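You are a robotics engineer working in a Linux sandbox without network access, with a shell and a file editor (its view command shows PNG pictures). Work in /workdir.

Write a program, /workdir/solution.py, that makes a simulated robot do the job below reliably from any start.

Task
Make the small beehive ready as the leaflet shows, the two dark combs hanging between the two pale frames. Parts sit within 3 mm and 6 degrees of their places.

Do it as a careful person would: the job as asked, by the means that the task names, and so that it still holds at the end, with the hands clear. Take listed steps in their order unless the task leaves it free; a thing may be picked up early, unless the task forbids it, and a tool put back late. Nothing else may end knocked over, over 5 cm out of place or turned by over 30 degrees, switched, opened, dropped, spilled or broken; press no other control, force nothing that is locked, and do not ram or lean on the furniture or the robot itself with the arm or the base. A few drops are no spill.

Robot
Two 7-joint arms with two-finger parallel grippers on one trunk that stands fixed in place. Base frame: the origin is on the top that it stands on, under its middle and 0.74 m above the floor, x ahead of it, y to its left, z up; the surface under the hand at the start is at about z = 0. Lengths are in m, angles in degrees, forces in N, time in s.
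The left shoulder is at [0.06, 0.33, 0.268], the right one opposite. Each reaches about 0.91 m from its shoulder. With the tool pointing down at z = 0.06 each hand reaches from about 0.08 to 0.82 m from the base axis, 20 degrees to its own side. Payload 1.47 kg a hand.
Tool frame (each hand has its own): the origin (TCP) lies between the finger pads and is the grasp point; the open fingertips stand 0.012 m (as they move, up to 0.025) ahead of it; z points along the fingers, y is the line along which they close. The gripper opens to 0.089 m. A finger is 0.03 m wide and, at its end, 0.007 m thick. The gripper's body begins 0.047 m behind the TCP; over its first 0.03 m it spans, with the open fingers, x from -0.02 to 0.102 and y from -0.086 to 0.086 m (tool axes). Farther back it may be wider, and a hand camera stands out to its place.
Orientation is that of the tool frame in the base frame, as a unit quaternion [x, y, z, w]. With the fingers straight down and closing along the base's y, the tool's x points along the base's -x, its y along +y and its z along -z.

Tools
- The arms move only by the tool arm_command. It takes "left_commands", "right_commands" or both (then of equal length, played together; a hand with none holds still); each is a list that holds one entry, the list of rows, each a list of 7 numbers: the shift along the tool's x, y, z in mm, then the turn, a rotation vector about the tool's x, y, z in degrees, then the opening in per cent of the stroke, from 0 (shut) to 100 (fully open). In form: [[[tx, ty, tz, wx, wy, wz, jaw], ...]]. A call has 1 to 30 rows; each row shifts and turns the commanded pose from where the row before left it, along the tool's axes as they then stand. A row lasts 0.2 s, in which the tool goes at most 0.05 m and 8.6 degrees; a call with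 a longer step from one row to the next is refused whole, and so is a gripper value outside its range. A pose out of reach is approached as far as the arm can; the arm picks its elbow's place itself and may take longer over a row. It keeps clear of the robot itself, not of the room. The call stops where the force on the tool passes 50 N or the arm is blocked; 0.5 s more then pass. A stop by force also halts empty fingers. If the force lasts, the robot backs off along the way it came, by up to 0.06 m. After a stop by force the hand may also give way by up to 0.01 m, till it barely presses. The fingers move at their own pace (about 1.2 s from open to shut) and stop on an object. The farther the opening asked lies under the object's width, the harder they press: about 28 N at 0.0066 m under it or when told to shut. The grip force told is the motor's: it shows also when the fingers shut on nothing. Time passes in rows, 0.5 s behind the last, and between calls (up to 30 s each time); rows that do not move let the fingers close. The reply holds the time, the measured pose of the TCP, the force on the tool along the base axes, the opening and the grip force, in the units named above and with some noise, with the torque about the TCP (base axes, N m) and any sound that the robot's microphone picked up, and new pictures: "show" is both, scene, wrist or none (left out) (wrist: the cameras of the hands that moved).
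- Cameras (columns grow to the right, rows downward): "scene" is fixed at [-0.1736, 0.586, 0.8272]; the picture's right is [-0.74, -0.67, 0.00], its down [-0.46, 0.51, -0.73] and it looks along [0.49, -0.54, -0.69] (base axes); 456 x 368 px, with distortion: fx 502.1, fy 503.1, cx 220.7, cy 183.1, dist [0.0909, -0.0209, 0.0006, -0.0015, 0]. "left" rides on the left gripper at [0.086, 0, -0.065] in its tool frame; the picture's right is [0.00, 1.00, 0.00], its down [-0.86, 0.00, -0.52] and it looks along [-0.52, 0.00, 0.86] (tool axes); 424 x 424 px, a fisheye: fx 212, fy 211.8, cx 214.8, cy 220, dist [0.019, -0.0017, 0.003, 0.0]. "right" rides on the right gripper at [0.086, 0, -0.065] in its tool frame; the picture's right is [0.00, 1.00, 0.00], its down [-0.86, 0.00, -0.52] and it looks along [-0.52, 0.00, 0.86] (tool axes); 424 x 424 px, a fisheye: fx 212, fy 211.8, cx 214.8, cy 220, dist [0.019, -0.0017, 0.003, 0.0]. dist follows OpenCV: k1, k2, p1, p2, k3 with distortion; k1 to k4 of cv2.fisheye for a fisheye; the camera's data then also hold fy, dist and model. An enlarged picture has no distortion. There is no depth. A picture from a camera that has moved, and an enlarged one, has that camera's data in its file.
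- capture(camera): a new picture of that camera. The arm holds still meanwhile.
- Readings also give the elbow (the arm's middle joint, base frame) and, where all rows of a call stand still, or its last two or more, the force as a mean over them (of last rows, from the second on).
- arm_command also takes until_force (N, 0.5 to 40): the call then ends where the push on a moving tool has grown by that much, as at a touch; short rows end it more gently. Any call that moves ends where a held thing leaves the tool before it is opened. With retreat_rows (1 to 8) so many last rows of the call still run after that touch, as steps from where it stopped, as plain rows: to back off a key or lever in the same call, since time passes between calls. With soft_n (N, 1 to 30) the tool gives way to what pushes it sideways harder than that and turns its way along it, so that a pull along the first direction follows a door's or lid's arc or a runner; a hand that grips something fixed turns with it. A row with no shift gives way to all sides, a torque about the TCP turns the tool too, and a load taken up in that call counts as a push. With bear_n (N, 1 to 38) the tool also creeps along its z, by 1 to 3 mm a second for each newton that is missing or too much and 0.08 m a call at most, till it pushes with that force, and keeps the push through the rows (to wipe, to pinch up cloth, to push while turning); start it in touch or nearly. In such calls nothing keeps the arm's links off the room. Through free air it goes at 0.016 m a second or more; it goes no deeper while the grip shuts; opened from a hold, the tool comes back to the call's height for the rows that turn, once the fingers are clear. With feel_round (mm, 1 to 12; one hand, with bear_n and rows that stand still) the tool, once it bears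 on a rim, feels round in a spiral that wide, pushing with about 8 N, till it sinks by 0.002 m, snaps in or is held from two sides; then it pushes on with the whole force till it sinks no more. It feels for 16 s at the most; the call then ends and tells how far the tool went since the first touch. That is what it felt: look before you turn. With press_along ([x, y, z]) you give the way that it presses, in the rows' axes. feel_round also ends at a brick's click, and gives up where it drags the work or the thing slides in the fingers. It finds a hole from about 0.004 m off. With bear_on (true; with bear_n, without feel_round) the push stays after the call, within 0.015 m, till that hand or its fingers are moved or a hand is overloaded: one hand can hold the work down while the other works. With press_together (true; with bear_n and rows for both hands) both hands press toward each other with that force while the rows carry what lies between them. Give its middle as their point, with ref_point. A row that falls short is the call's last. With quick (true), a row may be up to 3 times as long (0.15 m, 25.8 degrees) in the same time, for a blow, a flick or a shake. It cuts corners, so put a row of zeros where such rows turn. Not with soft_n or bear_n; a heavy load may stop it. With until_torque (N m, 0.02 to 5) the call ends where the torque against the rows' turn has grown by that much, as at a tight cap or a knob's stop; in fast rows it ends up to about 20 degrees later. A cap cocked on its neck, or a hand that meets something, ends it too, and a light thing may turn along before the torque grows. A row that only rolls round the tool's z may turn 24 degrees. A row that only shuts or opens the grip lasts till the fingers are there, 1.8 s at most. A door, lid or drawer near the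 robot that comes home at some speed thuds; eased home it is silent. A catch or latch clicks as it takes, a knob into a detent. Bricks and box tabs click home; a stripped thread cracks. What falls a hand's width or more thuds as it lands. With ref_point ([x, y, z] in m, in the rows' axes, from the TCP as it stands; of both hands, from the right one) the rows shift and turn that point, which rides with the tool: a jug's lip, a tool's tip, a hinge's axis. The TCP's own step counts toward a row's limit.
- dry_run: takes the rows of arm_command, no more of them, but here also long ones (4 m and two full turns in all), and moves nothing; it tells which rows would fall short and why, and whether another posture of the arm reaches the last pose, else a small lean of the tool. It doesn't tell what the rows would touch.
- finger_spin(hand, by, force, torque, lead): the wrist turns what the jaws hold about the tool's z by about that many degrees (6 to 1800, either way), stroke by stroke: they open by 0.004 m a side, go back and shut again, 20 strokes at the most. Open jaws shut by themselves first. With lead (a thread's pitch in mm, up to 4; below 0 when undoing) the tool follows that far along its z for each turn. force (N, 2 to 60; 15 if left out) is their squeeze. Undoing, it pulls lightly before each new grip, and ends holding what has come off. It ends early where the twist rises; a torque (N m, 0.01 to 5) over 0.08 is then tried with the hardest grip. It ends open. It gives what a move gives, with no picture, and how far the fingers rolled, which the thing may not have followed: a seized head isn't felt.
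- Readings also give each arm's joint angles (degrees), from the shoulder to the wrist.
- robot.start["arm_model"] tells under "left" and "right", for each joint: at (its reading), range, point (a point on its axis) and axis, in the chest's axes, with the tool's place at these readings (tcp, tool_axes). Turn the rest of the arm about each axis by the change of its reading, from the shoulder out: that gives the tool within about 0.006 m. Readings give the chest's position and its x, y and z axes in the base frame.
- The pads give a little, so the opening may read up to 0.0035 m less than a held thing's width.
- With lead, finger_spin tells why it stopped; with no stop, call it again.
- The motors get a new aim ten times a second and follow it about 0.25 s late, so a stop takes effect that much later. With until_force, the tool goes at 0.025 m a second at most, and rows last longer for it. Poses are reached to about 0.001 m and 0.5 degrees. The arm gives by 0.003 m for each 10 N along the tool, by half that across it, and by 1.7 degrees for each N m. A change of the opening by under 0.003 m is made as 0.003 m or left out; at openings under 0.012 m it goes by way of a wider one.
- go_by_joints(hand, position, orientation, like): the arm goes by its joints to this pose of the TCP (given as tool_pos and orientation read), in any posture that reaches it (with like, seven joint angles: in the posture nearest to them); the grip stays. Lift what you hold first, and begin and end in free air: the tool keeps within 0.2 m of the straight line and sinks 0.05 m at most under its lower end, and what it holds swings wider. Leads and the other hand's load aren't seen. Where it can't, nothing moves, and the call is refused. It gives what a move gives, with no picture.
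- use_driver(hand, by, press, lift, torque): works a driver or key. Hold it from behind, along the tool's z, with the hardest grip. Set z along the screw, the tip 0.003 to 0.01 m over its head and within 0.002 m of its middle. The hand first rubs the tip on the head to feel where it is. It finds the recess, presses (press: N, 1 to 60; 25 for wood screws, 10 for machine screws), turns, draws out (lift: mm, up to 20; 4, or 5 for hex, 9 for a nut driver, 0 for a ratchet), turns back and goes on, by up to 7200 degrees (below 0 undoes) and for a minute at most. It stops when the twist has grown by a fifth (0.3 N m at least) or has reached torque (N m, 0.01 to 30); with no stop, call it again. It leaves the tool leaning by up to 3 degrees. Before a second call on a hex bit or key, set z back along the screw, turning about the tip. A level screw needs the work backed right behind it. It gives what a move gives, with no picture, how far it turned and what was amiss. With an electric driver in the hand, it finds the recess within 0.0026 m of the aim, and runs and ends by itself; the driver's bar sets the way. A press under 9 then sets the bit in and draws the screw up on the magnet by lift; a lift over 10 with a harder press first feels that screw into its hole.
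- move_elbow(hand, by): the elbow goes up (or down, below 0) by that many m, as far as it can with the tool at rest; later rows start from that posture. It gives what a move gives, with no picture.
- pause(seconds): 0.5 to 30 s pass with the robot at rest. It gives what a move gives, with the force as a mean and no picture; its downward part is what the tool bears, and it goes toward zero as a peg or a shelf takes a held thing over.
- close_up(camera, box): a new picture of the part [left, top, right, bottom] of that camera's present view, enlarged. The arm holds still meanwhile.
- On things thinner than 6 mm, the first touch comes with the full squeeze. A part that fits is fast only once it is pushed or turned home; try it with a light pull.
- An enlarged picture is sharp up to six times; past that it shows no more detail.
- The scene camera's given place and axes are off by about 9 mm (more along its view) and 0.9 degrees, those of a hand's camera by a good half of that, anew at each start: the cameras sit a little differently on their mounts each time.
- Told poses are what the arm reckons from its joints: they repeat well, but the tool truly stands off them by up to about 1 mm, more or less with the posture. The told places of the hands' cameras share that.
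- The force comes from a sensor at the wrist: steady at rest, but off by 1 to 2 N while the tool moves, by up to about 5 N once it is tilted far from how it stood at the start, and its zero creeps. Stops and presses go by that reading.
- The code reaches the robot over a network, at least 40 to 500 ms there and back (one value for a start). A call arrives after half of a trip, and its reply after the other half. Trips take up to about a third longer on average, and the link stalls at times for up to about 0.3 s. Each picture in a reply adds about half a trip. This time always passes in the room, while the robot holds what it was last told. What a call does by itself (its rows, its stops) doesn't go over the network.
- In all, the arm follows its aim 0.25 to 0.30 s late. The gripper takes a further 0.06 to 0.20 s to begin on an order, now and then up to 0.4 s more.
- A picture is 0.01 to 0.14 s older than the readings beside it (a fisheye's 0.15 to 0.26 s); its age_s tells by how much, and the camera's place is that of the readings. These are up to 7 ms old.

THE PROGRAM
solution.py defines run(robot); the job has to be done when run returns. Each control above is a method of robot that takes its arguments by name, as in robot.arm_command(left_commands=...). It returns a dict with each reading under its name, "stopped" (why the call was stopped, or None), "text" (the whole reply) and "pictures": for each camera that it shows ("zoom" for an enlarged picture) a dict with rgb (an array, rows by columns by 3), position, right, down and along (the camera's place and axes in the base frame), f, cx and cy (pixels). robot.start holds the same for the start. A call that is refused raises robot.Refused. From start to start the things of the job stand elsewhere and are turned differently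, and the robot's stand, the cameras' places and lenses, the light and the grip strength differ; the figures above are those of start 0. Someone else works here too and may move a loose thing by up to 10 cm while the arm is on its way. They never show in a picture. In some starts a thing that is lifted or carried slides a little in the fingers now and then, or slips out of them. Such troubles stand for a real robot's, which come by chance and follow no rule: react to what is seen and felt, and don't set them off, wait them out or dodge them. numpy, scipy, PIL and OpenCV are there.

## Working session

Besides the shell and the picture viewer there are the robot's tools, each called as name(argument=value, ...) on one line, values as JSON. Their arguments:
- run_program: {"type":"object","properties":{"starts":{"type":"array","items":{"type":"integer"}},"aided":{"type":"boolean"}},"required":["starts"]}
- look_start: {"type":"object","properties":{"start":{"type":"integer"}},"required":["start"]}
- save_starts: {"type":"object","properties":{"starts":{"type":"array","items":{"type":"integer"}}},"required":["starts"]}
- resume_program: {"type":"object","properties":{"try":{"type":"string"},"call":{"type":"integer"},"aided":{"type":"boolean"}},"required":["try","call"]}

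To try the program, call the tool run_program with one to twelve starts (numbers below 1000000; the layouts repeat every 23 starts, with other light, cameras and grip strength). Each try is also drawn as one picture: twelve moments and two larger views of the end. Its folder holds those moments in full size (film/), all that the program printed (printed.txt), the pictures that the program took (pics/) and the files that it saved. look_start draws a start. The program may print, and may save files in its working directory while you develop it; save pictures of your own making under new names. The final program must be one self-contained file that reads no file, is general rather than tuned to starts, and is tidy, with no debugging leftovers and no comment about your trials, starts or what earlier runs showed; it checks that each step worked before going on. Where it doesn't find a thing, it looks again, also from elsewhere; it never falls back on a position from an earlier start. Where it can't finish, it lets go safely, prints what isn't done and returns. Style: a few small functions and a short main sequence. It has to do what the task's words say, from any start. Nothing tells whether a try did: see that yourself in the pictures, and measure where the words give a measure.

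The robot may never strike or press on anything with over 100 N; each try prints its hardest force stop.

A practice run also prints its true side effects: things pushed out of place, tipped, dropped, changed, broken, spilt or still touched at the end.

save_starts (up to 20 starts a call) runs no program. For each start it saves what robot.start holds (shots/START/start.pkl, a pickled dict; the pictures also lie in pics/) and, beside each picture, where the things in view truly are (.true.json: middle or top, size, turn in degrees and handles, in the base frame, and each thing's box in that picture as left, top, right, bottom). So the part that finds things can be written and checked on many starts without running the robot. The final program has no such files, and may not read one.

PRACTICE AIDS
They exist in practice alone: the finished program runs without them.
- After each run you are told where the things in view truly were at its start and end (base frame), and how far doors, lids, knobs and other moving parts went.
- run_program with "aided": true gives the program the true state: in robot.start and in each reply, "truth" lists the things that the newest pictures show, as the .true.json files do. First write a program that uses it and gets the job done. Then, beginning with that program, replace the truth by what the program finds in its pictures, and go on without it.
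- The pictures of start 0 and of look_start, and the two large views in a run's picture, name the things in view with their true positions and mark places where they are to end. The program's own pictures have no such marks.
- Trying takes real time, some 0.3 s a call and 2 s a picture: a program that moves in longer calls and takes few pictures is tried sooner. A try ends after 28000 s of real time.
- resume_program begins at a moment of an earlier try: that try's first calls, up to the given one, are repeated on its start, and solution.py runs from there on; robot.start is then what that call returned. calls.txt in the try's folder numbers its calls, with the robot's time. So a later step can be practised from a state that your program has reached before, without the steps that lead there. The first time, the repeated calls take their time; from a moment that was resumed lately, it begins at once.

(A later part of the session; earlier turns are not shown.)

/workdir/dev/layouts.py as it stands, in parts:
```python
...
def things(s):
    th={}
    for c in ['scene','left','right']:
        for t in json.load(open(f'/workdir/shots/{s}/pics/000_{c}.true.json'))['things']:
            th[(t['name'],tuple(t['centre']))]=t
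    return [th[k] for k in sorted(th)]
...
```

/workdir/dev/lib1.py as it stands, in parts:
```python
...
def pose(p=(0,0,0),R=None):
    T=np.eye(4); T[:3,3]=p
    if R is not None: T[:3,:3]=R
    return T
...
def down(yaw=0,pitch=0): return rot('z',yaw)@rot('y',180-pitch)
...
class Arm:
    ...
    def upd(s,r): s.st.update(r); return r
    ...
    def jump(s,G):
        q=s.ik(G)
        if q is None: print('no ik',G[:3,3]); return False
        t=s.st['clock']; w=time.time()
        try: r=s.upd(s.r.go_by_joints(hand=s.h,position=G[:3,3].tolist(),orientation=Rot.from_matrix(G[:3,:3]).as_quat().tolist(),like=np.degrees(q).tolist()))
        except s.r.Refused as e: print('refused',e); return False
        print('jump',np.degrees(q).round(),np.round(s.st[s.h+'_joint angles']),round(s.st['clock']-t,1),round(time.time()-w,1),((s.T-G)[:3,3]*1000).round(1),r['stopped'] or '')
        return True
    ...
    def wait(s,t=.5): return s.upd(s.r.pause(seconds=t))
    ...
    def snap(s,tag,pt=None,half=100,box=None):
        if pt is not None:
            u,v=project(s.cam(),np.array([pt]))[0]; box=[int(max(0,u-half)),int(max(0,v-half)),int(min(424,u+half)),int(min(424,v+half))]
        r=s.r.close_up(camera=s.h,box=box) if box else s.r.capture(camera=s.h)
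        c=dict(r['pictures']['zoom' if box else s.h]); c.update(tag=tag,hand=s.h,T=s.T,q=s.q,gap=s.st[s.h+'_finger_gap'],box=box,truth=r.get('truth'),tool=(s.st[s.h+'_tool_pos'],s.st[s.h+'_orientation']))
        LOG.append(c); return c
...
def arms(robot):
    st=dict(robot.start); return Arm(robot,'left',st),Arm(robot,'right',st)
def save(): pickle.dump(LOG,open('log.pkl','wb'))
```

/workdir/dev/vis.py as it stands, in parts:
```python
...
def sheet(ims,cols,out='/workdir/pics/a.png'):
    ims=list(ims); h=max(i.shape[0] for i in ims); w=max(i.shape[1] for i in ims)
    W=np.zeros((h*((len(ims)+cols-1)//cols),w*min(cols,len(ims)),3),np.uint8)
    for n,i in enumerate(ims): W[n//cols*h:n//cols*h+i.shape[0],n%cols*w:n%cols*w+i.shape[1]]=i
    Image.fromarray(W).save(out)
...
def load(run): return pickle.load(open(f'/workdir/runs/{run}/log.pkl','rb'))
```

View /workdir/start0/pics/000_scene.png

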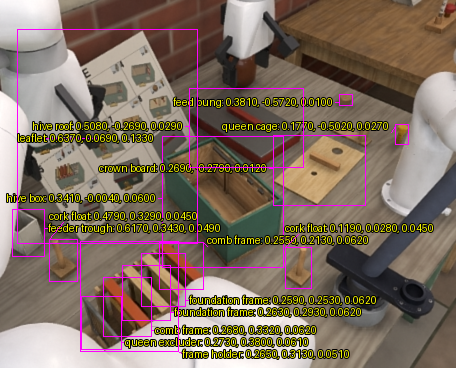

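View /workdir/pics/layouts.png

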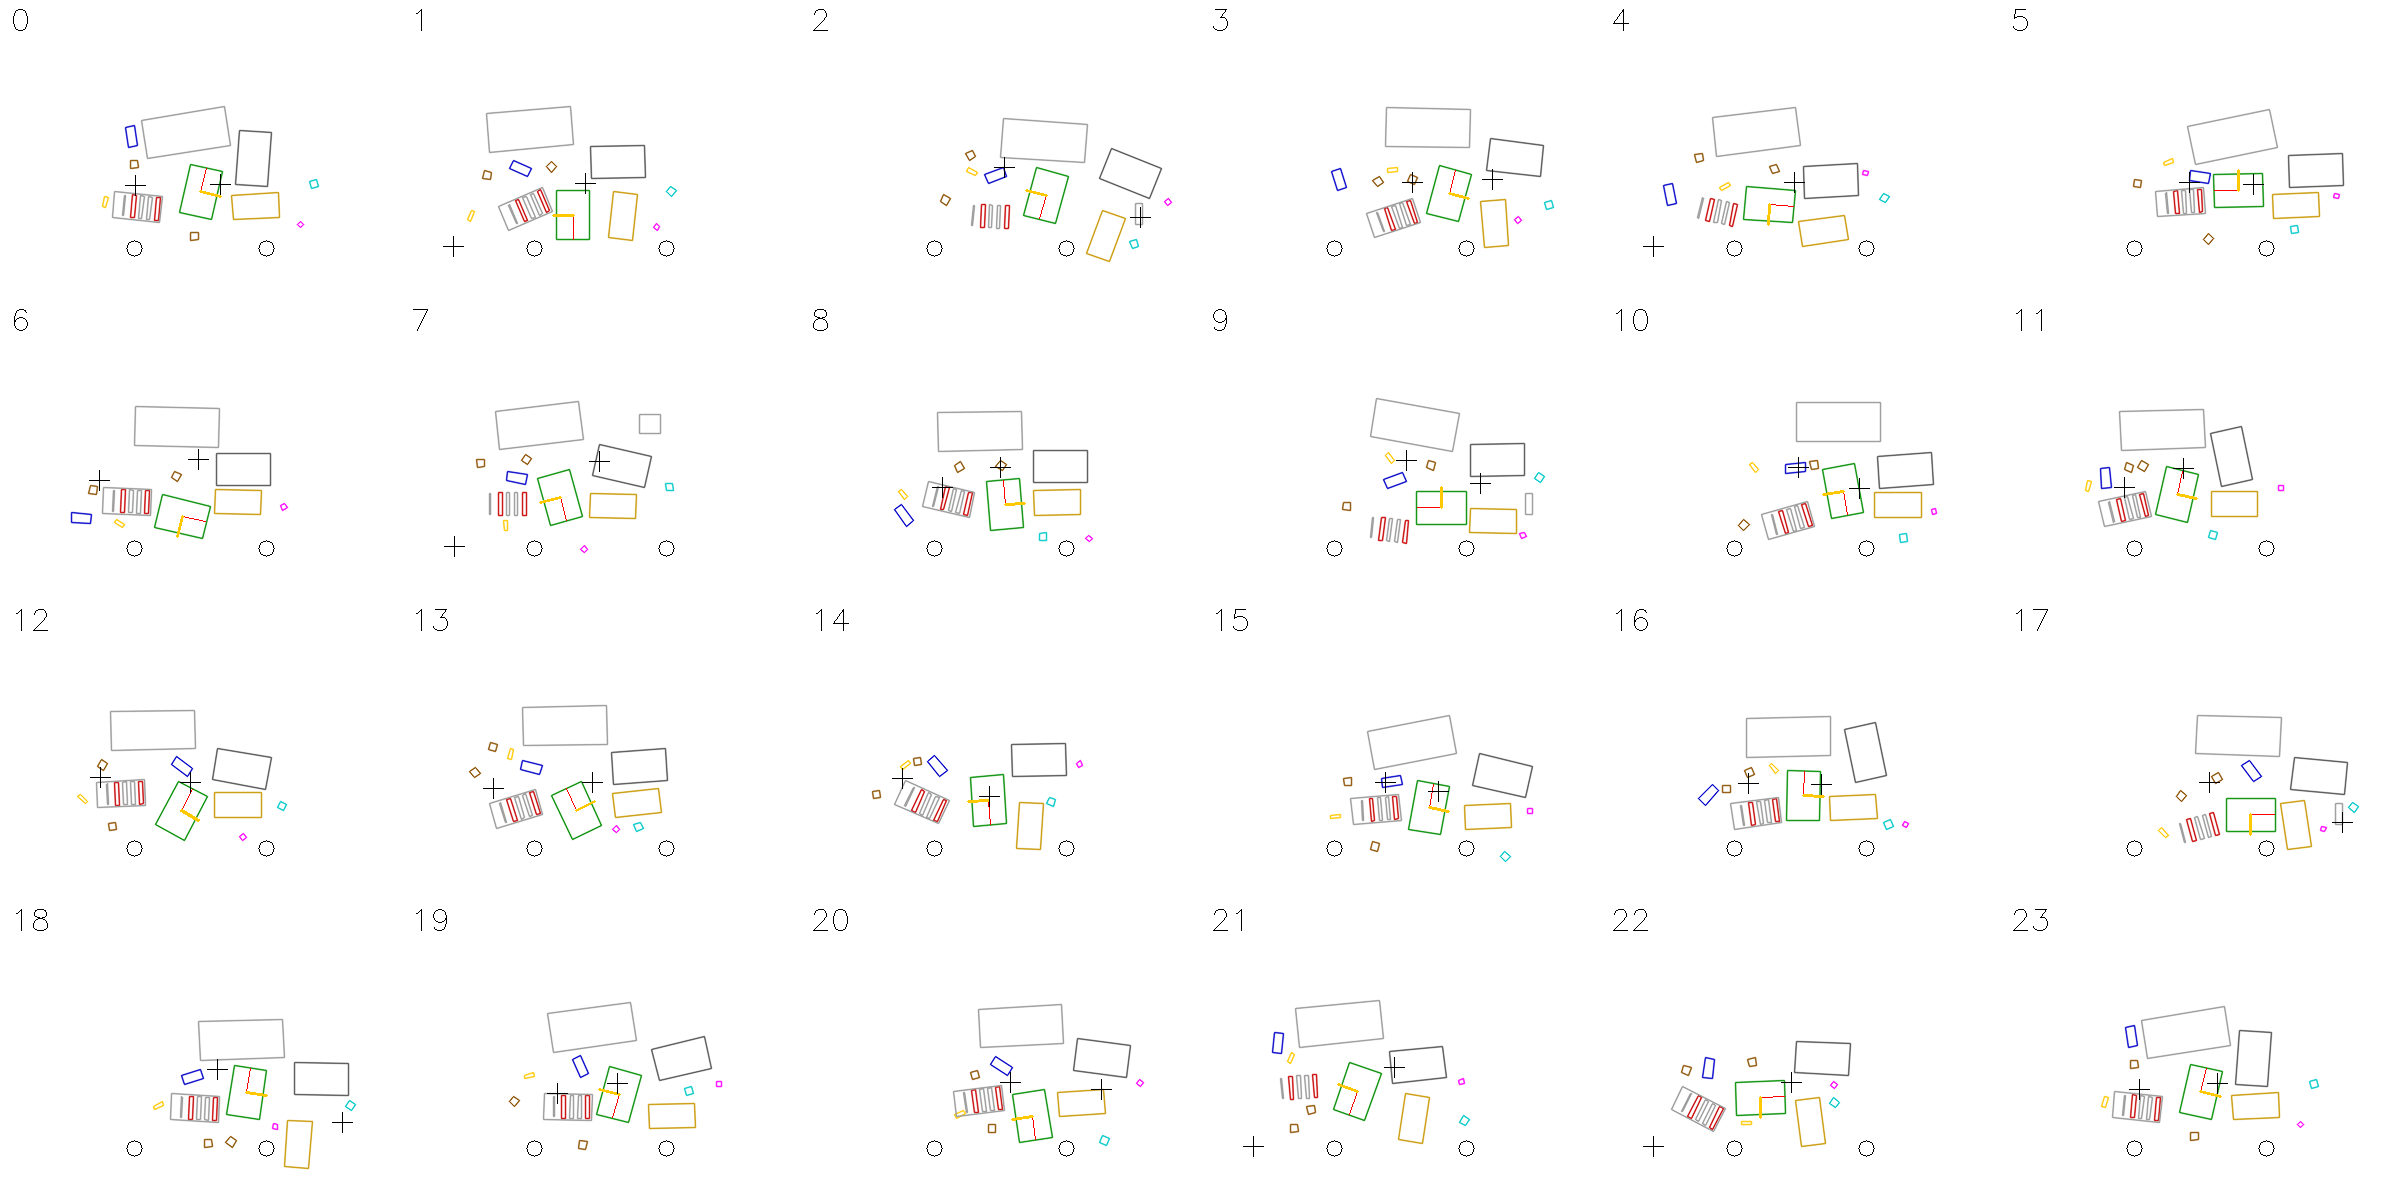

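```bash
cd /workdir/dev; python3 -c "
from layouts import things
import pickle,numpy as np
for s in range(23):
    T=things(s)
    st=pickle.load(open(f'/workdir/shots/{s}/start.pkl','rb'))
    print(s,[(t['name'][:12],t['centre'],t['yaw'],t['tilt']) for t in T if t['name'] in('entrance slide','cage holder','honey crock','queen cage')], np.round(st['left_tool_pos'],2),np.round(st['right_tool_pos'],2), st['chest position'])
print(set(t['name'] for s in range(26) for t in things(s)))
for s in range(23):
    print(s,[(t['centre'],t['size'],t['yaw']) for t in things(s) if t['name']=='leaflet'])
"
```

```text
0 [('entrance sli', [0.29, 0.474, 0.005], -15.0, 71), ('queen cage', [0.177, -0.502, 0.027], -133.0, 0)] [0.37 0.32 0.36] [ 0.38 -0.1   0.31] [-0.0, -0.0, 0.2682]
1 [('entrance sli', [0.221, 0.644, 0.005], 157.0, 71), ('queen cage', [0.164, -0.283, 0.027], -125.0, 0)] [0.07 0.73 0.37] [0.38 0.07 0.31] [0.0001, 0.0001, 0.268]
2 [('cage holder', [0.232, -0.695, 0.025], -90.0, 0), ('entrance sli', [0.441, 0.139, 0.005], 64.0, 71), ('queen cage', [0.291, -0.841, 0.027], -139.0, 0)] [ 0.46 -0.02  0.34] [ 0.21 -0.7   0.35] [0.0001, 0.0002, 0.268]
3 [('entrance sli', [0.45, 0.036, 0.005], 93.0, 71), ('queen cage', [0.201, -0.591, 0.027], -139.0, 0)] [ 0.39 -0.06  0.34] [ 0.4  -0.46  0.32] [-0.0, 0.0, 0.2681]
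4 [('entrance sli', [0.368, 0.374, 0.005], -62.0, 71), ('queen cage', [0.435, -0.328, 0.027], -106.0, 0)] [0.07 0.73 0.32] [0.39 0.03 0.31] [-0.0, -0.0001, 0.2678]
5 [('entrance sli', [0.489, 0.157, 0.005], -71.0, 71), ('queen cage', [0.32, -0.682, 0.035], 169.0, 0)] [0.39 0.05 0.29] [ 0.38 -0.27  0.35] [-0.0002, 0.0001, 0.2681]
6 [('entrance sli', [0.183, 0.403, 0.005], 57.0, 71), ('queen cage', [0.266, -0.419, 0.027], -60.0, 0)] [0.4  0.5  0.33] [0.5  0.01 0.3 ] [0.0001, 0.0001, 0.2681]
7 [('entrance sli', [0.174, 0.472, 0.005], -176.0, 71), ('honey crock', [0.68, -0.25, 0.05], -90.0, 0), ('queen cage', [0.054, 0.079, 0.027], -138.0, 0)] [0.07 0.73 0.32] [0.49 0.   0.34] [-0.0001, 0.0001, 0.2682]
8 [('entrance sli', [0.329, 0.485, 0.005], -140.0, 71), ('queen cage', [0.108, -0.446, 0.027], 50.0, 0)] [0.36 0.29 0.36] [ 0.46 -0.    0.38] [-0.0001, 0.0001, 0.2681]
9 [('cage holder', [0.282, -0.645, 0.025], -90.0, 0), ('entrance sli', [0.51, 0.05, 0.005], 37.0, 71), ('queen cage', [0.124, -0.615, 0.027], -68.0, 0)] [ 0.5  -0.03  0.28] [ 0.38 -0.4   0.35] [0.0, 0.0, 0.2679]
10 [('entrance sli', [0.464, 0.229, 0.005], -141.0, 71), ('queen cage', [0.242, -0.67, 0.027], -75.0, 0)] [0.46 0.01 0.38] [ 0.36 -0.3   0.36] [-0.0002, -0.0, 0.2681]
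11 [('entrance sli', [0.371, 0.559, 0.005], -12.0, 71), ('queen cage', [0.359, -0.406, 0.027], 88.0, 0)] [0.36 0.38 0.32] [0.46 0.08 0.3 ] [-0.0001, 0.0, 0.2679]
12 [('entrance sli', [0.305, 0.586, 0.005], -132.0, 71), ('queen cage', [0.116, -0.216, 0.027], 128.0, 0)] [0.41 0.5  0.35] [0.39 0.05 0.34] [-0.0, -0.0001, 0.2678]
13 [('entrance sli', [0.53, 0.446, 0.005], 165.0, 71), ('queen cage', [0.154, -0.081, 0.027], -46.0, 0)] [0.36 0.53 0.39] [0.39 0.04 0.32] [0.0001, 0.0, 0.2679]
14 [('entrance sli', [0.474, 0.471, 0.005], -54.0, 71), ('queen cage', [0.479, -0.398, 0.027], 30.0, 0)] [0.41 0.49 0.36] [0.32 0.05 0.39] [-0.0, -0.0001, 0.268]
15 [('entrance sli', [0.217, 0.322, 0.005], -85.0, 71), ('queen cage', [0.244, -0.65, 0.027], 4.0, 0)] [0.39 0.07 0.34] [ 0.34 -0.19  0.38] [-0.0, 0.0001, 0.2681]
16 [('entrance sli', [0.459, 0.131, 0.005], 41.0, 71), ('queen cage', [0.177, -0.527, 0.027], 155.0, 0)] [0.38 0.26 0.33] [ 0.38 -0.11  0.36] [-0.0001, -0.0005, 0.268]
17 [('cage holder', [0.232, -0.695, 0.025], -90.0, 0), ('entrance sli', [0.137, 0.183, 0.005], -138.0, 71), ('queen cage', [0.155, -0.616, 0.027], -17.0, 0)] [ 0.39 -0.05  0.3 ] [ 0.19 -0.71  0.28] [-0.0001, 0.0001, 0.268]
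18 [('entrance sli', [0.271, 0.207, 0.005], -64.0, 71), ('queen cage', [0.168, -0.376, 0.027], -99.0, 0)] [ 0.45 -0.09  0.29] [ 0.19 -0.71  0.38] [0.0001, -0.0002, 0.2681]
19 [('entrance sli', [0.421, 0.353, 0.005], 104.0, 71), ('queen cage', [0.379, -0.594, 0.027], -91.0, 0)] [0.33 0.21 0.38] [ 0.38 -0.09  0.3 ] [-0.0002, 0.0, 0.2682]
20 [('entrance sli', [0.229, 0.199, 0.008], -62.0, 87), ('queen cage', [0.384, -0.701, 0.027], 141.0, 0)] [ 0.39 -0.05  0.31] [ 0.35 -0.51  0.35] [0.0, 0.0001, 0.268]
21 [('entrance sli', [0.51, 0.545, 0.005], 154.0, 71), ('queen cage', [0.391, -0.307, 0.027], 13.0, 0)] [0.07 0.73 0.35] [0.46 0.03 0.34] [-0.0, 0.0001, 0.2682]
22 [('entrance sli', [0.185, 0.267, 0.005], 90.0, 71), ('queen cage', [0.374, -0.17, 0.027], 141.0, 0)] [0.07 0.73 0.35] [0.39 0.04 0.36] [0.0001, -0.0001, 0.2682]
{'comb frame', 'foundation frame', 'hive box', 'entrance slide', 'hive roof', 'honey crock', 'feeder trough', 'cage holder', 'frame holder', 'crown board', 'cork float', 'queen excluder', 'feed bung', 'leaflet', 'queen cage'}
0 [([0.637, 0.069, 0.133], [0.42, 0.193, 0.265], -81.0)]
1 [([0.653, 0.35, 0.133], [0.42, 0.193, 0.265], -85.0)]
2 [([0.596, -0.22, 0.133], [0.42, 0.193, 0.265], -94.0)]
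3 [([0.661, -0.141, 0.133], [0.42, 0.193, 0.265], -91.0)]
4 [([0.641, 0.219, 0.133], [0.42, 0.193, 0.265], -83.0)]
5 [([0.615, -0.161, 0.133], [0.42, 0.193, 0.265], -78.0)]
6 [([0.665, 0.116, 0.133], [0.42, 0.193, 0.265], -91.0)]
7 [([0.672, 0.304, 0.133], [0.42, 0.193, 0.265], -83.0)]
8 [([0.643, 0.099, 0.133], [0.42, 0.193, 0.265], -89.0)]
9 [([0.674, -0.074, 0.133], [0.42, 0.193, 0.265], -100.0)]
10 [([0.689, -0.191, 0.133], [0.42, 0.193, 0.265], -90.0)]
11 [([0.651, 0.187, 0.133], [0.42, 0.193, 0.265], -88.0)]
12 [([0.649, 0.236, 0.133], [0.42, 0.193, 0.265], -89.0)]
13 [([0.672, 0.176, 0.133], [0.42, 0.193, 0.265], -89.0)]
14 []
15 [([0.586, -0.06, 0.133], [0.42, 0.193, 0.265], -79.0)]
16 [([0.615, 0.058, 0.133], [0.42, 0.193, 0.265], -89.0)]
17 [([0.621, -0.192, 0.133], [0.42, 0.193, 0.265], -92.0)]
18 [([0.601, -0.208, 0.133], [0.42, 0.193, 0.265], -88.0)]
19 [([0.664, 0.04, 0.133], [0.42, 0.193, 0.265], -82.0)]
20 [([0.668, -0.105, 0.133], [0.42, 0.193, 0.265], -87.0)]
21 [([0.681, 0.302, 0.133], [0.42, 0.193, 0.265], -84.0)]
22 []
```

```bash
cd /workdir; ls pics; ls runs/006_start0 runs/006_start0/* | head -60; cat runs/009_start0/printed.txt | tail -30
```

```text
a.png
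b.png
layouts.png
runs/006_start0/calls.txt
runs/006_start0/film.png
runs/006_start0/log.pkl
runs/006_start0/printed.txt
runs/006_start0/solution.py

runs/006_start0:
calls.txt
film
film.png
l
log.pkl
pics
printed.txt
solution.py

runs/006_start0/film:
00_0s.png
01_6s.png
02_12s.png
03_18s.png
04_23s.png
05_30s.png
06_30s.png
07_38s.png
08_45s.png
09_52s.png
10_57s.png
11_59s.png

runs/006_start0/l:
000_hive.png
001_hive_z.png
002_hive.png
003_hive_z.png
004_hive.png
005_hive_z.png
006_hive.png
007_hive_z.png
008_hive.png
009_hive_z.png
010_hive.png
011_hive_z.png
012_hive.png
013_hive_z.png
014_hive.png
015_hive_z.png
016_hive.png
017_hive_z.png
018_entr_z.png
019_entr_z.png
020_entr_z.png
021_entr_z.png
022_crown.png
023_crown_z.png
024_crown.png
025_crown_z.png
026_crown.png
027_crown_z.png
028_roof_z.png
jump [-27. -41.   0. 135.   0.  86. -27.] [-25. -41.  -1. 135.  -0.  86. -26.] 3.0 3.5 [ 0.1 -0.3 -0.2] 
jump [ 39. -48.   0. 146. -17.  93. -56.] [ 39. -47.  -0. 146. -17.  93. -56.] 2.4 2.0 [ 0.   0.  -0.4] 
jump [ 14. -47.   0. 143.  -6.  91. -36.] [ 14. -47.  -0. 143.  -6.  91. -36.] 1.3 1.6 [-0.3  0.2 -0. ] 
jump [  5. -35.   0. 136.  -0.  93.  -1.] [  5. -35.   0. 136.  -0.  94.  -1.] 1.6 1.3 [0.4 0.4 0.3] 
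jump [ -9. -39.  -0. 139.   8.  93.  30.] [ -8. -39.  -1. 139.   7.  92.  31.] 1.5 1.5 [ 0.   0.2 -0.3] 
jump [-45. -27.  -0. 138.  21.  97.  36.] [-44. -27.  -1. 138.  21.  97.  36.] 1.5 2.0 [-0.1 -0.3  0.1] 
jump [ -8. -65.  -0. 153.   8.  86. 122.] [-10. -65.   1. 153.   9.  87. 121.] 2.5 2.2 [-0.2  0.3  0.2] 
jump [-49. -18.  -0. 138.  19.  89.  30.] [-47. -18.  -2. 138.  19.  89.  30.] 2.7 2.7 [-0.3  0.5  0.1] 
jump [-27. -22.  -0. 138.   5.  88.  12.] [-26. -22.  -1. 138.   5.  88.  12.] 1.3 1.3 [-0.  -0.4 -0.1] 
jump [-11. -23.   0. 139.  -7.  88. -15.] [-11. -23.  -0. 139.  -7.  88. -15.] 1.4 1.4 [0.1 0.2 0.2] 
jump [-12.   1.   0. 127. -17.  89. -21.] [-12.   1.  -1. 127. -17.  89. -21.] 1.4 1.7 [-0.5  0.6 -0.1] 
jump [-32. -22.  -0. 145.  -1.  77.  -1.] [-32. -22.   0. 145.  -0.  77.  -2.] 1.4 1.8 [-0.6  0.1 -0.4] 
jump [-19. -51.   0. 167.  -0.  64.  56.] [-20. -51.   0. 167.   0.  64.  56.] 2.0 2.1 [-0.2 -0.1 -0.4] 
jump [ -7. -29.   0. 154. -29.  70. -54.] [ -7. -29.  -1. 154. -30.  70. -54.] 3.0 2.3 [ 0.2 -0.2 -0.2] 
jump [-27. -19.  -0. 139.  40.  63.  74.] [-24. -19.  -2. 139.  39.  63.  74.] 3.4 2.8 [ 0.2  0.6 -0.3] 
jump [  -6.   -4.   -0.  119.    0.   65. -126.] [  -3.   -4.   -3.  119.   -0.   65. -126.] 4.9 4.1 [-0.2  0.4  0.1] 
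jump [ 10.   1.  -0. 112. -15.  81. -46.] [  4.   1.   6. 111. -15.  81. -45.] 2.5 2.2 [-0.5 -0.6 -0.3] 
jump [  -0.   11.   -0.   97.   -6.   63. -148.] [  -1.   11.    0.   97.   -6.   63. -148.] 2.9 2.4 [-0.2 -0.3 -0.2] 
jump [-24.  20.   0.  90.  34.  82.  67.] [-23.  20.  -1.  90.  34.  82.  67.] 5.1 5.7 [-0.  -0.1 -0.2] 
jump [ -8.   2.   0. 111.  18.  55. 123.] [ -7.   2.  -1. 112.  18.  55. 123.] 2.0 1.5 [-0.4  0.1  0.1] 
jump [ 0. 15.  0. 90.  5. 77. 69.] [ 0. 15. -0. 90.  5. 77. 69.] 2.1 1.8 [-0.3  0.1  0.1] 
jump [ 37. -35.  -0. 137.  -0.  79. -53.] [ 38. -36.  -1. 137.  -0.  79. -53.] 3.3 4.1 [-0.1  0.2  0.1] 
jump [ -1. -49.  -1. 152.  60.  84.  78.] [ -1. -49.  -1. 152.  60.  85.  78.] 2.8 3.5 [-0.6 -0.3 -0.2] 
jump [  37.  -35.   -0.  137.   -0.   79. -113.] [  38.  -36.   -1.  137.   -0.   79. -113.] 2.1 2.3 [-0.1  0.2 -0.4] 
jump [ 37. -35.   0. 137.  -0.  79. 127.] [ 38. -36.  -1. 137.  -1.  79. 128.] 5.5 6.7 [ 0.2  0.2 -0.4] 
jump [ 37. -35.   0. 137.  -0.  79.  37.] [ 36. -35.   1. 137.   1.  79.  36.] 2.7 3.0 [ 0.   0.3 -0.5] 
taken
```

```bash
cd /workdir; cat dev/lib1.py > solution.py; cat >> solution.py <<'E'

def run(robot):
    L,R=arms(robot)
    up=lambda a:[[0,0,-(0.40-a.T[2,3])*1000/4,0,0,0,100]]*4
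    L.upd(robot.arm_command(left_commands=[up(L)],right_commands=[up(R)]))
    P=lambda x,y:pose([x,y,.40])@down(180)
    L.jump(P(.15,.62)); R.jump(P(.15,-.62))
    for a,s in((L,1),(R,-1)):
        for x,y in[(.15,.62),(.33,.58),(.38,.32),(.40,.05),(.16,.08)]:
            if (x,y)!=(.15,.62): a.jump(P(x,y*s))
            a.wait(); a.snap('survey')
        a.jump(P(.38,.32*s)); a.jump(P(.15,.62*s))
    save()
E
```

```text
(no output)
```

run_program(starts=[1,2,3,4], aided=true)

```text
start 1: the program ran to its end; ended at 51 s after 35 calls; force stops 0; side effects: none; picture: runs/010_start1/film.png
truly, at the start (base frame, m): hive box middle [0.224, 0.133, 0.06], turned -180.0 degrees; foundation frame middle [0.279, 0.318, 0.062], turned -67.0 degrees; comb frame middle [0.247, 0.392, 0.062], turned -67.0 degrees; comb frame middle [0.294, 0.282, 0.062], turned -67.0 degrees; foundation frame middle [0.263, 0.355, 0.062], turned -67.0 degrees; queen excluder middle [0.228, 0.436, 0.061], turned -67.0 degrees; entrance slide middle [0.221, 0.644, 0.005], turned 157.0 degrees; feeder trough middle [0.458, 0.398, 0.049], turned 156.0 degrees; cork float middle [0.424, 0.564, 0.045], turned 80.0 degrees; cork float middle [0.466, 0.243, 0.045], turned 46.0 degrees; crown board middle [0.219, -0.115, 0.012], turned -7.0 degrees; queen cage middle [0.164, -0.283, 0.027], turned -125.0 degrees; feed bung middle [0.344, -0.356, 0.01], turned -38.0 degrees; hive roof middle [0.49, -0.089, 0.029], turned -88.0 degrees; frame holder middle [0.255, 0.374, 0.051], turned -67.0 degrees; leaflet middle [0.653, 0.35, 0.133], turned -85.0 degrees
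truly, at the end (base frame, m): hive box middle [0.224, 0.133, 0.06], turned -180.0 degrees; foundation frame middle [0.279, 0.318, 0.062], turned -67.0 degrees; comb frame middle [0.247, 0.392, 0.062], turned -67.0 degrees; comb frame middle [0.294, 0.282, 0.062], turned -67.0 degrees; foundation frame middle [0.263, 0.355, 0.062], turned -67.0 degrees; queen excluder middle [0.228, 0.436, 0.061], turned -67.0 degrees; entrance slide middle [0.221, 0.644, 0.005], turned 157.0 degrees; feeder trough middle [0.458, 0.398, 0.049], turned 156.0 degrees; cork float middle [0.424, 0.564, 0.045], turned 80.0 degrees; cork float middle [0.466, 0.243, 0.045], turned 46.0 degrees; crown board middle [0.219, -0.115, 0.012], turned -7.0 degrees; queen cage middle [0.164, -0.283, 0.027], turned -125.0 degrees; feed bung middle [0.344, -0.356, 0.01], turned -38.0 degrees; hive roof middle [0.49, -0.089, 0.029], turned -88.0 degrees
jump [-73. -32.  -0. 117.  -0.  94. -73.] [-69. -32.  -3. 117.  -1.  94. -71.] 4.1 5.0 [0.5 0.1 0.1] 
jump [-73. -32.   0. 117.   0.  94. -73.] [-69. -32.  -2. 118.  -1.  94. -72.] 3.2 4.3 [-0.5  0.5 -0.5] 
jump [-43. -20.  -0. 108.  -0.  91. -43.] [-45. -20.   2. 108.   0.  91. -43.] 2.0 2.1 [ 0.3 -0.3  0. ] 
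jump [  2. -29.  -0. 115.  -0.  93.   2.] [  2. -28.   0. 115.   0.  93.   2.] 2.2 2.1 [ 0.  -0.4  0.1] 
jump [39. -6.  0. 95. -0. 91. 39.] [36. -6.  3. 95.  0. 91. 39.] 2.8 2.9 [0.4 0.5 0.1] 
jump [ 68. -38.   0. 121.  -0.  96.  68.] [ 65. -38.   2. 122.   1.  96.  67.] 2.1 1.9 [ 0.3  1.2 -0.1] 
jump [  2. -29.  -0. 115.  -0.  93.   2.] [  2. -29.   0. 116.   0.  93.   2.] 3.4 3.3 [-0.5 -0.2 -0.2] 
jump [-73. -32.  -0. 117.  -0.  94. -73.] [-69. -32.  -2. 118.  -1.  94. -71.] 2.4 3.9 [-0.4 -0.4 -0.1] 
jump [-43. -20.  -0. 108.   0.  91. -43.] [-41. -19.  -1. 108.  -0.  91. -42.] 1.9 1.8 [0.9 0.4 0.1] 
jump [  2. -29.   0. 115.   0.  93.   2.] [  2. -28.   0. 115.   0.  93.   2.] 2.2 2.6 [0.3 0.9 0.4] 
jump [39. -6.  0. 95.  0. 91. 39.] [38. -6.  1. 95.  0. 91. 39.] 2.9 3.0 [ 0.7 -1.4  0.3] 
jump [ 68. -38.   0. 121.   0.  96.  68.] [ 65. -38.   2. 121.   1.  96.  66.] 2.8 3.0 [0.1 0.2 0.3] 
jump [  2. -29.   0. 115.   0.  93.   2.] [  2. -28.  -0. 115.   0.  93.   2.] 2.8 2.7 [0.6 0.3 0.1] 
jump [-73. -32.   0. 117.   0.  94. -73.] [-69. -32.  -2. 118.  -1.  94. -71.] 2.4 2.7 [-0.3  0.6 -0.1]

start 2: the program ran to its end; ended at 49 s after 35 calls; force stops 0; side effects: none; picture: runs/010_start2/film.png
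truly, at the start (base frame, m): hive box middle [0.322, -0.231, 0.06], turned 165.0 degrees; foundation frame middle [0.216, 0.007, 0.062], turned -93.0 degrees; comb frame middle [0.22, 0.087, 0.062], turned -93.0 degrees; comb frame middle [0.214, -0.033, 0.062], turned -93.0 degrees; foundation frame middle [0.218, 0.047, 0.062], turned -93.0 degrees; queen excluder middle [0.222, 0.135, 0.061], turned -93.0 degrees; entrance slide middle [0.441, 0.139, 0.005], turned 64.0 degrees; feeder trough middle [0.421, 0.021, 0.049], turned -159.0 degrees; cork float middle [0.524, 0.146, 0.045], turned -60.0 degrees; cork float middle [0.3, 0.274, 0.045], turned 153.0 degrees; crown board middle [0.12, -0.53, 0.012], turned -19.0 degrees; queen cage middle [0.291, -0.841, 0.027], turned -139.0 degrees; feed bung middle [0.08, -0.672, 0.01], turned -73.0 degrees; hive roof middle [0.432, -0.654, 0.029], turned -112.0 degrees; cage holder middle [0.232, -0.695, 0.025], turned -90.0 degrees; leaflet middle [0.596, -0.22, 0.133], turned -94.0 degrees
truly, at the end (base frame, m): hive box middle [0.322, -0.231, 0.06], turned 165.0 degrees; foundation frame middle [0.216, 0.007, 0.062], turned -93.0 degrees; comb frame middle [0.22, 0.087, 0.062], turned -93.0 degrees; comb frame middle [0.214, -0.033, 0.062], turned -93.0 degrees; foundation frame middle [0.218, 0.047, 0.062], turned -93.0 degrees; queen excluder middle [0.222, 0.135, 0.061], turned -93.0 degrees; entrance slide middle [0.441, 0.139, 0.005], turned 64.0 degrees; feeder trough middle [0.421, 0.021, 0.049], turned -159.0 degrees; cork float middle [0.524, 0.146, 0.045], turned -60.0 degrees; cork float middle [0.3, 0.274, 0.045], turned 153.0 degrees; crown board middle [0.12, -0.53, 0.012], turned -19.0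 degrees; queen cage middle [0.291, -0.841, 0.027], turned -139.0 degrees; feed bung middle [0.08, -0.672, 0.01], turned -73.0 degrees; hive roof middle [0.432, -0.654, 0.029], turned -112.0 degrees; cage holder middle [0.232, -0.695, 0.025], turned -90.0 degrees
jump [-73. -32.   0. 118.   0.  94. -73.] [-69. -32.  -2. 118.  -1.  94. -71.] 2.9 3.6 [ 0.1 -0.5 -0.1] 
jump [-73. -32.  -0. 117.   0.  94. -73.] [-69. -32.  -2. 118.  -1.  94. -71.] 4.4 4.9 [-0.4  0.   0.6] 
jump [-43. -20.   0. 108.   0.  91. -43.] [-41. -20.  -1. 108.  -0.  91. -43.] 2.3 2.6 [-1.5  1.1  0.2] 
jump [  2. -28.  -0. 115.   0.  93.   2.] [  2. -29.   0. 116.   0.  93.   2.] 2.6 2.5 [0.  0.3 0.2] 
jump [40. -6.  0. 95.  0. 91. 39.] [37. -6.  3. 95.  0. 91. 39.] 1.8 1.8 [-0.3  0.  -0.1] 
jump [ 68. -38.  -0. 121.   0.  96.  68.] [ 65. -38.   2. 122.   1.  96.  66.] 2.3 2.6 [ 0.5 -0.1 -0.5] 
jump [  2. -28.  -0. 115.   0.  93.   2.] [  2. -28.  -0. 115.   0.  93.   2.] 2.9 3.3 [ 0.4 -0.3  0.1] 
jump [-73. -32.   0. 118.   0.  94. -73.] [-69. -32.  -2. 117.  -1.  94. -71.] 3.3 3.5 [ 0.7  0.  -0.2] 
jump [-43. -20.   0. 108.   0.  91. -43.] [-41. -20.  -1. 109.  -0.  91. -42.] 2.3 2.1 [-1.6 -0.3  0. ] 
jump [  2. -29.   0. 115.   0.  93.   2.] [  2. -28.   0. 115.  -0.  93.   2.] 2.5 3.2 [ 0.1 -0.8  0. ] 
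jump [39. -6.  0. 95.  0. 91. 39.] [37. -6.  2. 95. -0. 91. 40.] 1.6 2.0 [-0.5  0.4 -0.1] 
jump [ 68. -38.   0. 121.   0.  96.  68.] [ 65. -38.   2. 121.   1.  97.  67.] 2.3 2.6 [ 0.3 -0.1  0. ] 
jump [  2. -29.   0. 115.   0.  93.   2.] [  2. -29.   0. 115.  -0.  93.   2.] 2.9 3.3 [-0.3  0.7 -0.2] 
jump [-73. -32.  -0. 117.   0.  94. -73.] [-69. -32.  -2. 118.  -1.  94. -71.] 3.0 3.7 [ 0.5  0.  -0.2]

start 3: the program ran to its end; ended at 47 s after 35 calls; force stops 0; side effects: none; picture: runs/010_start3/film.png
truly, at the start (base frame, m): hive box middle [0.331, -0.246, 0.06], turned -15.0 degrees; foundation frame middle [0.229, -0.024, 0.062], turned -72.0 degrees; comb frame middle [0.204, 0.052, 0.062], turned -72.0 degrees; comb frame middle [0.241, -0.062, 0.062], turned -72.0 degrees; foundation frame middle [0.216, 0.014, 0.062], turned -72.0 degrees; queen excluder middle [0.19, 0.098, 0.061], turned -72.0 degrees; entrance slide middle [0.45, 0.036, 0.005], turned 93.0 degrees; feeder trough middle [0.403, 0.304, 0.049], turned -73.0 degrees; cork float middle [0.402, -0.063, 0.045], turned -23.0 degrees; cork float middle [0.393, 0.109, 0.045], turned -54.0 degrees; crown board middle [0.183, -0.473, 0.012], turned -176.0 degrees; queen cage middle [0.201, -0.591, 0.027], turned -139.0 degrees; feed bung middle [0.274, -0.743, 0.01], turned 105.0 degrees; hive roof middle [0.512, -0.576, 0.029], turned -97.0 degrees; frame holder middle [0.21, 0.033, 0.051], turned -72.0 degrees; leaflet middle [0.661, -0.141, 0.133], turned -91.0 degrees
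truly, at the end (base frame, m): hive box middle [0.331, -0.246, 0.06], turned -15.0 degrees; foundation frame middle [0.229, -0.024, 0.062], turned -72.0 degrees; comb frame middle [0.204, 0.052, 0.062], turned -72.0 degrees; comb frame middle [0.241, -0.062, 0.062], turned -72.0 degrees; foundation frame middle [0.216, 0.014, 0.062], turned -72.0 degrees; queen excluder middle [0.19, 0.098, 0.061], turned -72.0 degrees; entrance slide middle [0.45, 0.036, 0.005], turned 93.0 degrees; feeder trough middle [0.403, 0.304, 0.049], turned -73.0 degrees; cork float middle [0.402, -0.063, 0.045], turned -23.0 degrees; cork float middle [0.393, 0.109, 0.045], turned -54.0 degrees; crown board middle [0.183, -0.473, 0.012], turned -176.0 degrees; queen cage middle [0.201, -0.591, 0.027], turned -139.0 degrees; feed bung middle [0.274, -0.743, 0.01], turned 105.0 degrees; hive roof middle [0.512, -0.576, 0.029], turned -97.0 degrees; cage holder middle [0.282, -0.645, 0.025], turned -90.0 degrees
jump [-73. -32.   0. 117.  -0.  94. -73.] [-69. -31.  -2. 117.  -1.  94. -71.] 3.2 3.9 [-0.7  0.4  0.4] 
jump [-73. -32.   0. 117.  -0.  94. -73.] [-68. -32.  -3. 118.  -2.  94. -71.] 5.0 5.5 [-0.2  0.6  0. ] 
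jump [-43. -20.   0. 108.  -0.  91. -43.] [-41. -20.  -1. 108.  -0.  91. -43.] 2.2 2.9 [-1.1  0.8 -0.1] 
jump [  2. -28.   0. 115.   0.  93.   2.] [  2. -28.   0. 115.   0.  93.   2.] 2.5 3.7 [0.  0.2 0. ] 
jump [39. -6.  0. 95. -0. 91. 39.] [37. -6.  2. 95.  0. 91. 39.] 1.7 2.2 [-0.2 -0.2 -0.1] 
jump [ 68. -38.   0. 121.   0.  96.  68.] [ 65. -38.   2. 122.   2.  96.  66.] 2.3 2.8 [ 0.3 -0.3 -0.1] 
jump [  2. -28.   0. 115.   0.  93.   2.] [  2. -28.  -0. 115.   0.  93.   2.] 2.2 3.0 [ 0.1  0.1 -0.2] 
jump [-73. -32.   0. 117.  -0.  94. -73.] [-69. -32.  -2. 117.  -1.  94. -71.] 2.1 3.1 [ 0.1 -0.3  0.1] 
jump [-43. -20.   0. 108.  -0.  91. -43.] [-41. -20.  -1. 108.  -0.  91. -42.] 2.2 2.7 [-1.2 -0.4  0.7] 
jump [  2. -28.   0. 115.  -0.  93.   2.] [  1. -28.   0. 115.   0.  93.   2.] 2.5 2.9 [ 0.8 -0.4 -0.1] 
jump [39. -6.  0. 95.  0. 91. 39.] [36. -6.  3. 95.  0. 91. 39.] 2.4 2.6 [-0.2 -1.2  0.4] 
jump [ 68. -38.   0. 121.  -0.  96.  68.] [ 64. -38.   2. 121.   2.  96.  66.] 2.3 2.3 [0.9 0.4 0.4] 
jump [  2. -28.   0. 115.  -0.  93.   2.] [  2. -28.  -0. 115.   0.  93.   2.] 2.3 2.7 [0.7 0.2 0.1] 
jump [-73. -32.   0. 117.  -0.  94. -73.] [-69. -32.  -2. 118.  -1.  94. -71.] 2.1 2.5 [-0.1  0.7 -0.1]

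start 4: the program ran to its end; ended at 51 s after 35 calls; force stops 0; side effects: none; picture: runs/010_start4/film.png
truly, at the start (base frame, m): hive box middle [0.276, 0.152, 0.06], turned -94.0 degrees; foundation frame middle [0.234, 0.372, 0.062], turned -102.0 degrees; comb frame middle [0.251, 0.451, 0.062], turned -102.0 degrees; comb frame middle [0.226, 0.333, 0.062], turned -102.0 degrees; foundation frame middle [0.243, 0.411, 0.062], turned -102.0 degrees; queen excluder middle [0.26, 0.498, 0.061], turned -102.0 degrees; entrance slide middle [0.368, 0.374, 0.005], turned -62.0 degrees; feeder trough middle [0.327, 0.651, 0.049], turned -79.0 degrees; cork float middle [0.455, 0.128, 0.045], turned 20.0 degrees; cork float middle [0.511, 0.504, 0.045], turned 10.0 degrees; crown board middle [0.146, -0.117, 0.012], turned -82.0 degrees; queen cage middle [0.435, -0.328, 0.027], turned -106.0 degrees; feed bung middle [0.31, -0.421, 0.01], turned 58.0 degrees; hive roof middle [0.396, -0.155, 0.029], turned -87.0 degrees; leaflet middle [0.641, 0.219, 0.133], turned -83.0 degrees
truly, at the end (base frame, m): hive box middle [0.276, 0.152, 0.06], turned -94.0 degrees; foundation frame middle [0.234, 0.372, 0.062], turned -102.0 degrees; comb frame middle [0.251, 0.451, 0.062], turned -102.0 degrees; comb frame middle [0.226, 0.333, 0.062], turned -102.0 degrees; foundation frame middle [0.243, 0.411, 0.062], turned -102.0 degrees; queen excluder middle [0.26, 0.498, 0.061], turned -102.0 degrees; entrance slide middle [0.368, 0.374, 0.005], turned -62.0 degrees; feeder trough middle [0.327, 0.651, 0.049], turned -79.0 degrees; cork float middle [0.455, 0.128, 0.045], turned 20.0 degrees; cork float middle [0.511, 0.504, 0.045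], turned 10.0 degrees; crown board middle [0.146, -0.117, 0.012], turned -82.0 degrees; queen cage middle [0.435, -0.328, 0.027], turned -106.0 degrees; feed bung middle [0.31, -0.421, 0.01], turned 58.0 degrees; hive roof middle [0.396, -0.155, 0.029], turned -87.0 degrees; frame holder middle [0.247, 0.431, 0.051], turned -102.0 degrees
jump [-73. -31.  -0. 117.   0.  94. -73.] [-69. -32.  -2. 118.  -1.  94. -71.] 4.1 5.5 [-0.1 -0.5 -0.5] 
jump [-73. -32.   0. 117.  -0.  94. -73.] [-69. -32.  -2. 118.  -1.  94. -71.] 3.2 4.8 [-0.6 -0.2  0. ] 
jump [-43. -20.  -0. 108.   0.  91. -43.] [-41. -20.  -1. 108.  -0.  91. -42.] 2.5 2.4 [-0.7  0.  -0.1] 
jump [  2. -28.  -0. 115.   0.  93.   2.] [  1. -28.   0. 115.   0.  93.   2.] 2.7 2.8 [ 0.2  1.  -0.4] 
jump [39. -6. -0. 95.  0. 91. 39.] [37. -6.  3. 95.  0. 91. 39.] 2.0 2.5 [ 0.2 -0.1 -0.1] 
jump [ 68. -38.  -0. 121.   0.  96.  68.] [ 65. -38.   2. 121.   1.  97.  66.] 2.5 2.6 [0.9 0.  0.5] 
jump [  2. -28.  -0. 115.   0.  93.   2.] [  2. -28.   0. 115.  -0.  93.   2.] 3.1 3.4 [ 0.   0.  -0.3] 
jump [-73. -31.  -0. 117.   0.  94. -73.] [-69. -32.  -2. 117.  -1.  94. -71.] 3.1 3.8 [0.9 0.3 0.4] 
jump [-43. -20.   0. 108.  -0.  91. -43.] [-41. -20.  -2. 108.  -0.  91. -42.] 2.4 2.9 [-0.8 -0.4  0. ] 
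jump [  2. -28.   0. 115.  -0.  93.   2.] [  2. -28.   0. 115.  -0.  93.   2.] 2.7 3.4 [ 0.2 -0.8  0.3] 
jump [39. -6.  0. 95.  0. 91. 39.] [37. -6.  3. 95.  0. 91. 39.] 2.5 2.9 [ 0.4 -0.8  0. ] 
jump [ 68. -38.   0. 121.  -0.  96.  68.] [ 64. -38.   2. 121.   1.  97.  66.] 2.5 2.7 [0.8 0.4 0.5] 
jump [  2. -28.   0. 115.  -0.  93.   2.] [  2. -28.   0. 115.   0.  93.   2.] 2.3 2.5 [ 0.6 -0.1  0.3] 
jump [-73. -32.   0. 117.  -0.  94. -73.] [-69. -32.  -2. 118.  -1.  94. -71.] 2.3 3.9 [-0.1  0.4  0.3]
```

```bash
ls /workdir/runs
```

```text
002_start1
004_start0
005_start0
006_start0
007_start0
008_start0
009_start0
010_start1
010_start2
010_start3
010_start4
```

```bash
cd /workdir; sed -i "/print('jump'/d" solution.py; cat > dev/sv.py <<'E'
import sys,pickle,glob,numpy as np
from vis import sheet
ims=[]
for r in sys.argv[1:]:
    L=pickle.load(open(f'/workdir/runs/{r}/log.pkl','rb'))
    ims+=[c['rgb'][:300] for c in L]
sheet(ims,5)
E
cd dev; python3 sv.py 010_start2
```

```text
(no output)
```

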